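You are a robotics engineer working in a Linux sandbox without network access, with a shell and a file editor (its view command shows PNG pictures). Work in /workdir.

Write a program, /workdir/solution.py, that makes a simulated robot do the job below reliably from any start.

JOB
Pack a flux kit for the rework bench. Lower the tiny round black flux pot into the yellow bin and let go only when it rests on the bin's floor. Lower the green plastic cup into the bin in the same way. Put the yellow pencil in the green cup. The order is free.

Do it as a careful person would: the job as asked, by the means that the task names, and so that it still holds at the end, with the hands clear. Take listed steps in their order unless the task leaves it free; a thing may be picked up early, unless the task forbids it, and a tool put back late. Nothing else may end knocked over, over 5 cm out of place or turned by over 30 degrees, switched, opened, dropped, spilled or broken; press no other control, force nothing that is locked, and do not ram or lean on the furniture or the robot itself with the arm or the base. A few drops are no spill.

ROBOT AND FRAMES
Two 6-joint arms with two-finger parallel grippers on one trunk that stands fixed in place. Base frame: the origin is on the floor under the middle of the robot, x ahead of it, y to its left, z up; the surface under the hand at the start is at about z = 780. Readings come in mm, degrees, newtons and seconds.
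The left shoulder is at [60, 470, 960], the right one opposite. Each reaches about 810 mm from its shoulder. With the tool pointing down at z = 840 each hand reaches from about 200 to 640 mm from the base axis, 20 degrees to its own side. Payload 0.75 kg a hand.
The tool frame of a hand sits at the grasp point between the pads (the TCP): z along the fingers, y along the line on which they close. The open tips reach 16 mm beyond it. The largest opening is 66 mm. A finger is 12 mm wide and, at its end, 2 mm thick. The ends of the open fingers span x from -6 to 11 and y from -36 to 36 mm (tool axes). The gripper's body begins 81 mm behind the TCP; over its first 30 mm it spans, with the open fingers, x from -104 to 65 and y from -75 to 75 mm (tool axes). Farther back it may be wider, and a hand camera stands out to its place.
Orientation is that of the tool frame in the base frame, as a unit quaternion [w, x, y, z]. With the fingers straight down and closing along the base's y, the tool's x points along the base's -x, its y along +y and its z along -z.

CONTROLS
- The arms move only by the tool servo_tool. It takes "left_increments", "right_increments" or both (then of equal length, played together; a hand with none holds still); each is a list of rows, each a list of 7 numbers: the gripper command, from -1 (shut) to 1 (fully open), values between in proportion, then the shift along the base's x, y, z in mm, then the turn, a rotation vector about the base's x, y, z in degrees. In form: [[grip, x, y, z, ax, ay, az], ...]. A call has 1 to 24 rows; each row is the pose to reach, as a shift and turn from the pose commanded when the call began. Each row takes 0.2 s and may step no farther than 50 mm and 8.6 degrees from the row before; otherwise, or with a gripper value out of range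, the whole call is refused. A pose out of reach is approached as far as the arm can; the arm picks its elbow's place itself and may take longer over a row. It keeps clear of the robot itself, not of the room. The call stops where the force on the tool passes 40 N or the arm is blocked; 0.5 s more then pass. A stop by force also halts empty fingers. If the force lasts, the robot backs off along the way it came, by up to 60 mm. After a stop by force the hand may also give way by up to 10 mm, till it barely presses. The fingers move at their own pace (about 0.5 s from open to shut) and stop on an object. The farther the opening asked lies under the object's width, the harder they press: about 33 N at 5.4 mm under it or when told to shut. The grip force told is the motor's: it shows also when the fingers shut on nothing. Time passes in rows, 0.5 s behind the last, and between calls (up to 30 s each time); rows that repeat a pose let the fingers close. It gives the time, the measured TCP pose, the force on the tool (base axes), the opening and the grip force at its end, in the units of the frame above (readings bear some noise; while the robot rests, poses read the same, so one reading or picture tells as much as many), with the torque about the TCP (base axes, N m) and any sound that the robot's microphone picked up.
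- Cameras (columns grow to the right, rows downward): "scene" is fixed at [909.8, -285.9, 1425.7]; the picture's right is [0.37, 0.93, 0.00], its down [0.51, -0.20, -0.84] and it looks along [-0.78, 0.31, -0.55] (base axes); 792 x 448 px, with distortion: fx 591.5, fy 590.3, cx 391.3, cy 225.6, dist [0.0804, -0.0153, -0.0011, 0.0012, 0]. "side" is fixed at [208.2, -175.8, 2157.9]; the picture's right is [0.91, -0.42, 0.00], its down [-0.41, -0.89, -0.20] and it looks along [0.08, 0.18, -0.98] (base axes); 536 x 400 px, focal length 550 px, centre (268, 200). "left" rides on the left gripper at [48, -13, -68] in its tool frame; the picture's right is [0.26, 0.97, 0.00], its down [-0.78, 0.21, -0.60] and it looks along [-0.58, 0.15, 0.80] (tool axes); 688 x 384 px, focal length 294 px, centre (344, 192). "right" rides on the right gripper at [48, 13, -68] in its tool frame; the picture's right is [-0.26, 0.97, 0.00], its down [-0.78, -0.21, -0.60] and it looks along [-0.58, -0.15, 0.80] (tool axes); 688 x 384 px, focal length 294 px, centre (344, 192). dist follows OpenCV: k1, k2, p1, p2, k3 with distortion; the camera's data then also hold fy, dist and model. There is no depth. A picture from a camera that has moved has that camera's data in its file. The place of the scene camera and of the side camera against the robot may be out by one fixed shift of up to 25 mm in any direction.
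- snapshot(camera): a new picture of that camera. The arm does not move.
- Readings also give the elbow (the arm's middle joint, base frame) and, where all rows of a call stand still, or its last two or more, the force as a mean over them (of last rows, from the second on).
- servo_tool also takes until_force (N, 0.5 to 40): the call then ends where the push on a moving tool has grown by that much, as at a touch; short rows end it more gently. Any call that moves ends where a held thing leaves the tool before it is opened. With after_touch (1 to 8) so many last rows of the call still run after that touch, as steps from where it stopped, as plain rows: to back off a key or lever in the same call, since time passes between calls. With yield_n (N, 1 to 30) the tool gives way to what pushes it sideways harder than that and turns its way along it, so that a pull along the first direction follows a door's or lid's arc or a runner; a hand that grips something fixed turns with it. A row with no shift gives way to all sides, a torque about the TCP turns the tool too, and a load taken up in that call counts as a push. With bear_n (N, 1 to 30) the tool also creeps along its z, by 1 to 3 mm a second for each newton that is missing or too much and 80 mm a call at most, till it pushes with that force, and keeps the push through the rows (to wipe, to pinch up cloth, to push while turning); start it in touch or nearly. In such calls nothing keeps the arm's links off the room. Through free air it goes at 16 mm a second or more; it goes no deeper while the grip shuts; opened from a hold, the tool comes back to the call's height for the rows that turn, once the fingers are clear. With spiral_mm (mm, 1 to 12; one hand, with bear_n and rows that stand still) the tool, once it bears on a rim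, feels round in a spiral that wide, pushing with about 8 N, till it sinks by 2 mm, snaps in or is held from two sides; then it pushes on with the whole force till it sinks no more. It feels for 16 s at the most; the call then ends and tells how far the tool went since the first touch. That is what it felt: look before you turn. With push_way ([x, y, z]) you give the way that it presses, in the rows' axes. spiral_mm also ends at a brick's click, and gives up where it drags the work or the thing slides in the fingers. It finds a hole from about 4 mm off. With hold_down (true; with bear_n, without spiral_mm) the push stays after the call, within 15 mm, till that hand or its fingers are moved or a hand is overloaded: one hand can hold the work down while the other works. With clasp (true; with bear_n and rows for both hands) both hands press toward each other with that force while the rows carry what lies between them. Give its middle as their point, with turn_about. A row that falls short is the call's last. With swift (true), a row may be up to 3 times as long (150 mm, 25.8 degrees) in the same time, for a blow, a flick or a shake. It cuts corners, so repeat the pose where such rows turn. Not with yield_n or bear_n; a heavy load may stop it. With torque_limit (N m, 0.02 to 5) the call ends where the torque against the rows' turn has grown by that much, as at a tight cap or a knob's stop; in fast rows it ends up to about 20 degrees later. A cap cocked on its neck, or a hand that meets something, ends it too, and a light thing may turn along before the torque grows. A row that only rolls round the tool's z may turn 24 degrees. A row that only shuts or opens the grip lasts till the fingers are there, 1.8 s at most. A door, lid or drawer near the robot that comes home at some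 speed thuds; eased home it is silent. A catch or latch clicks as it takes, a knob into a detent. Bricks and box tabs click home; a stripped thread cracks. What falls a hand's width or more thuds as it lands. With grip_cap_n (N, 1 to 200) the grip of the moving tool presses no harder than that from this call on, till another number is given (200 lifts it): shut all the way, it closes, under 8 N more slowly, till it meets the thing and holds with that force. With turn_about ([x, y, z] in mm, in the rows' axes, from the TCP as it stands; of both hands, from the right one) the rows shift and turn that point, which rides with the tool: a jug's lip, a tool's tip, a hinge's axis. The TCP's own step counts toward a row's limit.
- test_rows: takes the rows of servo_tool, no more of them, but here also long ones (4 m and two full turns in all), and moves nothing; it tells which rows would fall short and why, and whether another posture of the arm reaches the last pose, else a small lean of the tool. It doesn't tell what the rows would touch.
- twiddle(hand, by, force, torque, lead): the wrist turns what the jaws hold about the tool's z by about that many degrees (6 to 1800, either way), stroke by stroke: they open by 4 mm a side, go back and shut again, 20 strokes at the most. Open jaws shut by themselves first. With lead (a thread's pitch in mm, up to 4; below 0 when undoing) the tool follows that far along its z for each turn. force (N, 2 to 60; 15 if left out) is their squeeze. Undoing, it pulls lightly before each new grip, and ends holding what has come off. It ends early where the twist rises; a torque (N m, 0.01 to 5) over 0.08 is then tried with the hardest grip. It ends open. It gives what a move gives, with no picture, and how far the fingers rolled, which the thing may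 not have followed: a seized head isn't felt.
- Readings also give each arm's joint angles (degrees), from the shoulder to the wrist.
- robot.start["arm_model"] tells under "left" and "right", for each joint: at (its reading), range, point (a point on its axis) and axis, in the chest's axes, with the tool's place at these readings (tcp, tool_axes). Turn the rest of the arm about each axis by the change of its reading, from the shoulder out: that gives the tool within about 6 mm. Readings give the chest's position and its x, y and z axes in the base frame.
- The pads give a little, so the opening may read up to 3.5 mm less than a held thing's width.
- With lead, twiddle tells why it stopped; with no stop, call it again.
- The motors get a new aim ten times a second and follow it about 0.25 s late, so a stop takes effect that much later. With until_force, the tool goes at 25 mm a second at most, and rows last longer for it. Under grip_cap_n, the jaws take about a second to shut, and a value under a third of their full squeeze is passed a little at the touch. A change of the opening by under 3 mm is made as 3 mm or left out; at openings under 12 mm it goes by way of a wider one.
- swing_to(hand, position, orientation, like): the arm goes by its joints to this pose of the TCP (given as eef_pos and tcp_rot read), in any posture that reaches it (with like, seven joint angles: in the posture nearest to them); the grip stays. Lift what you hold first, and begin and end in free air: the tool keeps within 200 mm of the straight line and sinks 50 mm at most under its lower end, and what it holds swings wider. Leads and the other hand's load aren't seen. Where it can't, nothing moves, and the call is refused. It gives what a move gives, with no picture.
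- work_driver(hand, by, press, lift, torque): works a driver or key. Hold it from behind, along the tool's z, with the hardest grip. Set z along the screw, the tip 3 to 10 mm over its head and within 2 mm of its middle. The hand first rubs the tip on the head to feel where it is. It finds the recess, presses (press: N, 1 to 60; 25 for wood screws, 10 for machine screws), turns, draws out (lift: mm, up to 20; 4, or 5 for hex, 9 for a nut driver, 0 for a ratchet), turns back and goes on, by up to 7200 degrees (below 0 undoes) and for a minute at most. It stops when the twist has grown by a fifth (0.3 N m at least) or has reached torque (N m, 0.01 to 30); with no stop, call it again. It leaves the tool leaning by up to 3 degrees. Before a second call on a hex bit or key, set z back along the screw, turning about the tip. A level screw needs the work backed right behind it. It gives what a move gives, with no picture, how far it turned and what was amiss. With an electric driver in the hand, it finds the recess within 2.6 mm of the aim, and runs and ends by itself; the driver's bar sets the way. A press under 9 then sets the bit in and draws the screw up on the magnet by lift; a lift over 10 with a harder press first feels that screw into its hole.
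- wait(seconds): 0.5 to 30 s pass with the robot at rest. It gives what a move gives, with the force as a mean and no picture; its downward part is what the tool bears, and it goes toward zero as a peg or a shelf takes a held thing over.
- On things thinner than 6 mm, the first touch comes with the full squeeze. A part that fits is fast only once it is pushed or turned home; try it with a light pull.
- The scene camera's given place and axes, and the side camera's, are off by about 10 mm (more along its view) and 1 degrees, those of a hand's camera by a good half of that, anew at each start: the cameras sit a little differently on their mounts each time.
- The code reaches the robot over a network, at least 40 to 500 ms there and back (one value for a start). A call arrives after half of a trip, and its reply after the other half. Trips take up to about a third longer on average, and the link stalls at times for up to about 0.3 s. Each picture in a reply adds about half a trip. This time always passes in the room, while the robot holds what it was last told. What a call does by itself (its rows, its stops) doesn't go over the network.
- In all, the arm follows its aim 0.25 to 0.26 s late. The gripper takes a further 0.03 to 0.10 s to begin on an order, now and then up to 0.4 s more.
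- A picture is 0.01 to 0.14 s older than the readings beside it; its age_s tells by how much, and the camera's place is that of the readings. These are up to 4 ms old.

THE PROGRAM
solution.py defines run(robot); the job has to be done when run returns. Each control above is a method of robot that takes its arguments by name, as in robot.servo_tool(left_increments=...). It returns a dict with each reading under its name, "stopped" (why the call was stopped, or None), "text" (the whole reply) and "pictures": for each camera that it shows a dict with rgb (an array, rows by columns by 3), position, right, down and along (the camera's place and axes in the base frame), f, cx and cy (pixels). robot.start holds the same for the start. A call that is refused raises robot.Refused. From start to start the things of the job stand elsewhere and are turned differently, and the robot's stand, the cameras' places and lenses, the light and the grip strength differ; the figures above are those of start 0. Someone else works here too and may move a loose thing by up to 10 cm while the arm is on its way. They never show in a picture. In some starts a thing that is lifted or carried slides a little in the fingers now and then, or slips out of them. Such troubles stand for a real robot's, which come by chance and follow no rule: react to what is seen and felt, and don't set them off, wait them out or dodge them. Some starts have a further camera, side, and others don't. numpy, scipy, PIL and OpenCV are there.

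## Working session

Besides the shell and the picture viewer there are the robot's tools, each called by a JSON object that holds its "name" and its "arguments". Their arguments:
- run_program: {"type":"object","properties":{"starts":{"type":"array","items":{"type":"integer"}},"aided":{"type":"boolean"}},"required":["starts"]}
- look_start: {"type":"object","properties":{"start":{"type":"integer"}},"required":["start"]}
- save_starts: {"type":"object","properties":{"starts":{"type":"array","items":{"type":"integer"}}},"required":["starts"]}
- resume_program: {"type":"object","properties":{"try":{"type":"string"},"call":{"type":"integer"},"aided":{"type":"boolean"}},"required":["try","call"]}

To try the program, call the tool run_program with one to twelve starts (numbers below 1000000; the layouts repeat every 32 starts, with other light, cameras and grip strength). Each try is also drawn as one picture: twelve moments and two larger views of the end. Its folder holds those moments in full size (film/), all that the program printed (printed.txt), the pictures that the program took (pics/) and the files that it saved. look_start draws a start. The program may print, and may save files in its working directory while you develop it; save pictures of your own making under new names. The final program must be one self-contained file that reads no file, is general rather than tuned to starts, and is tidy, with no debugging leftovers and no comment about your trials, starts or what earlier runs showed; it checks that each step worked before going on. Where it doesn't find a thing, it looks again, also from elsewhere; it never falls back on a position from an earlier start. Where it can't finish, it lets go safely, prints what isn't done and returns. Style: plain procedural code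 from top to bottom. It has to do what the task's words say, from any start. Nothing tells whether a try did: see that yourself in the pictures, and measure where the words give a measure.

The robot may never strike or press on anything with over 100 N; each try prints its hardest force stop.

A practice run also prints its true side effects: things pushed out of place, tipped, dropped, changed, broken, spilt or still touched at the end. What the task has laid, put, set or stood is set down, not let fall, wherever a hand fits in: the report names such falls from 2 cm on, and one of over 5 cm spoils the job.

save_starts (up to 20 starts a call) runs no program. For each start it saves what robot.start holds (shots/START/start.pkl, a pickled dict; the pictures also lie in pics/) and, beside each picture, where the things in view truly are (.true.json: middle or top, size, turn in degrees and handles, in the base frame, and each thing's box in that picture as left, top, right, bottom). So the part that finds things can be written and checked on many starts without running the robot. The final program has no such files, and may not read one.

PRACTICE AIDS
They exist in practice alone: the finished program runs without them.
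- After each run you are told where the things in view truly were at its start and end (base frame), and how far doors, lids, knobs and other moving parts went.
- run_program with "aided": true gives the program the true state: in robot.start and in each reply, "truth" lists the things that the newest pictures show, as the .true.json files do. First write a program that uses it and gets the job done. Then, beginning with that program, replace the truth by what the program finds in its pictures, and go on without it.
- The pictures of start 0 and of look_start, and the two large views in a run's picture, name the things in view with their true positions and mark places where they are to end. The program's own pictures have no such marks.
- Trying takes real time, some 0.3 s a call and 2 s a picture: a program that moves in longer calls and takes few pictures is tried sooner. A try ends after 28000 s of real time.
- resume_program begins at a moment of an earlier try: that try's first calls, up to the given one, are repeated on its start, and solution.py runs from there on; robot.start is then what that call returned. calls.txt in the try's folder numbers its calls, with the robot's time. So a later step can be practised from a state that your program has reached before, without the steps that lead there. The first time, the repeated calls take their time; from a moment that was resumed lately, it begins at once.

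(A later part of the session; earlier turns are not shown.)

View /workdir/v/a.png

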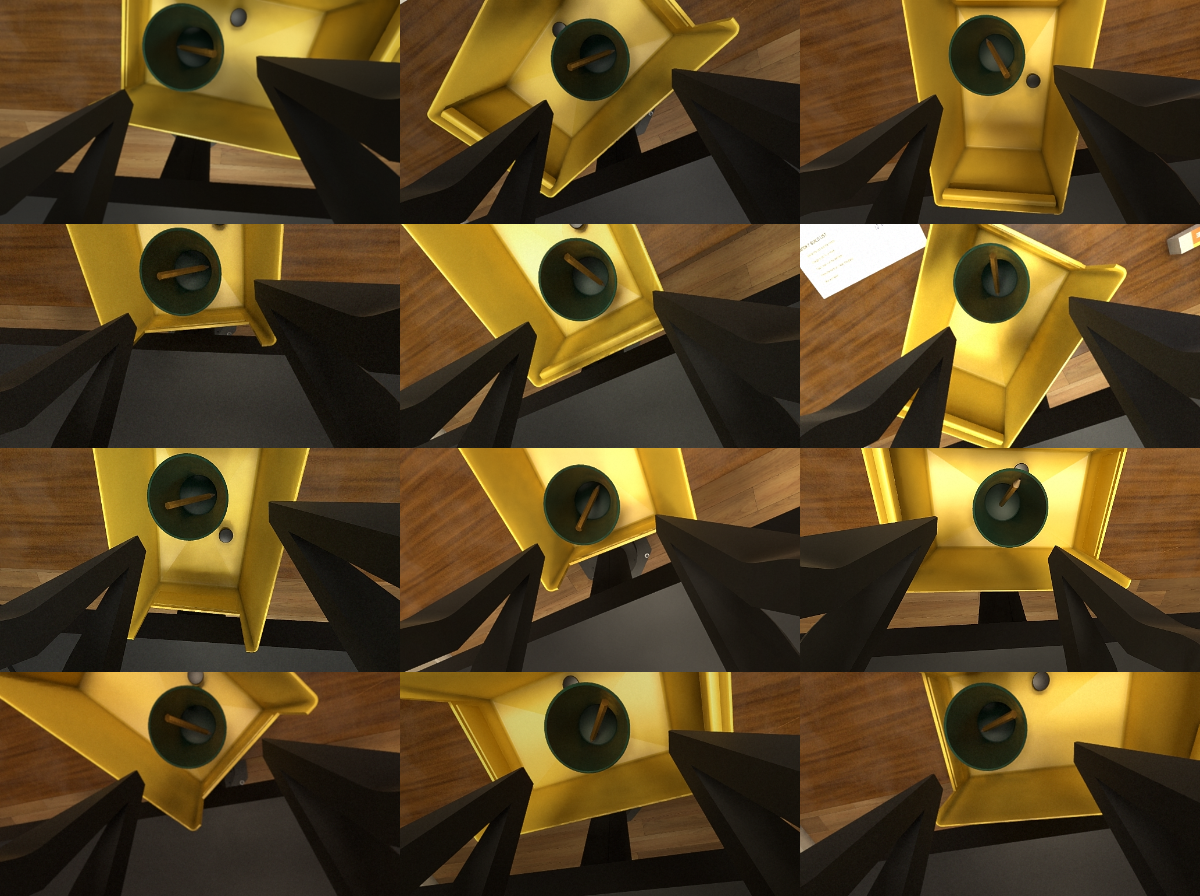

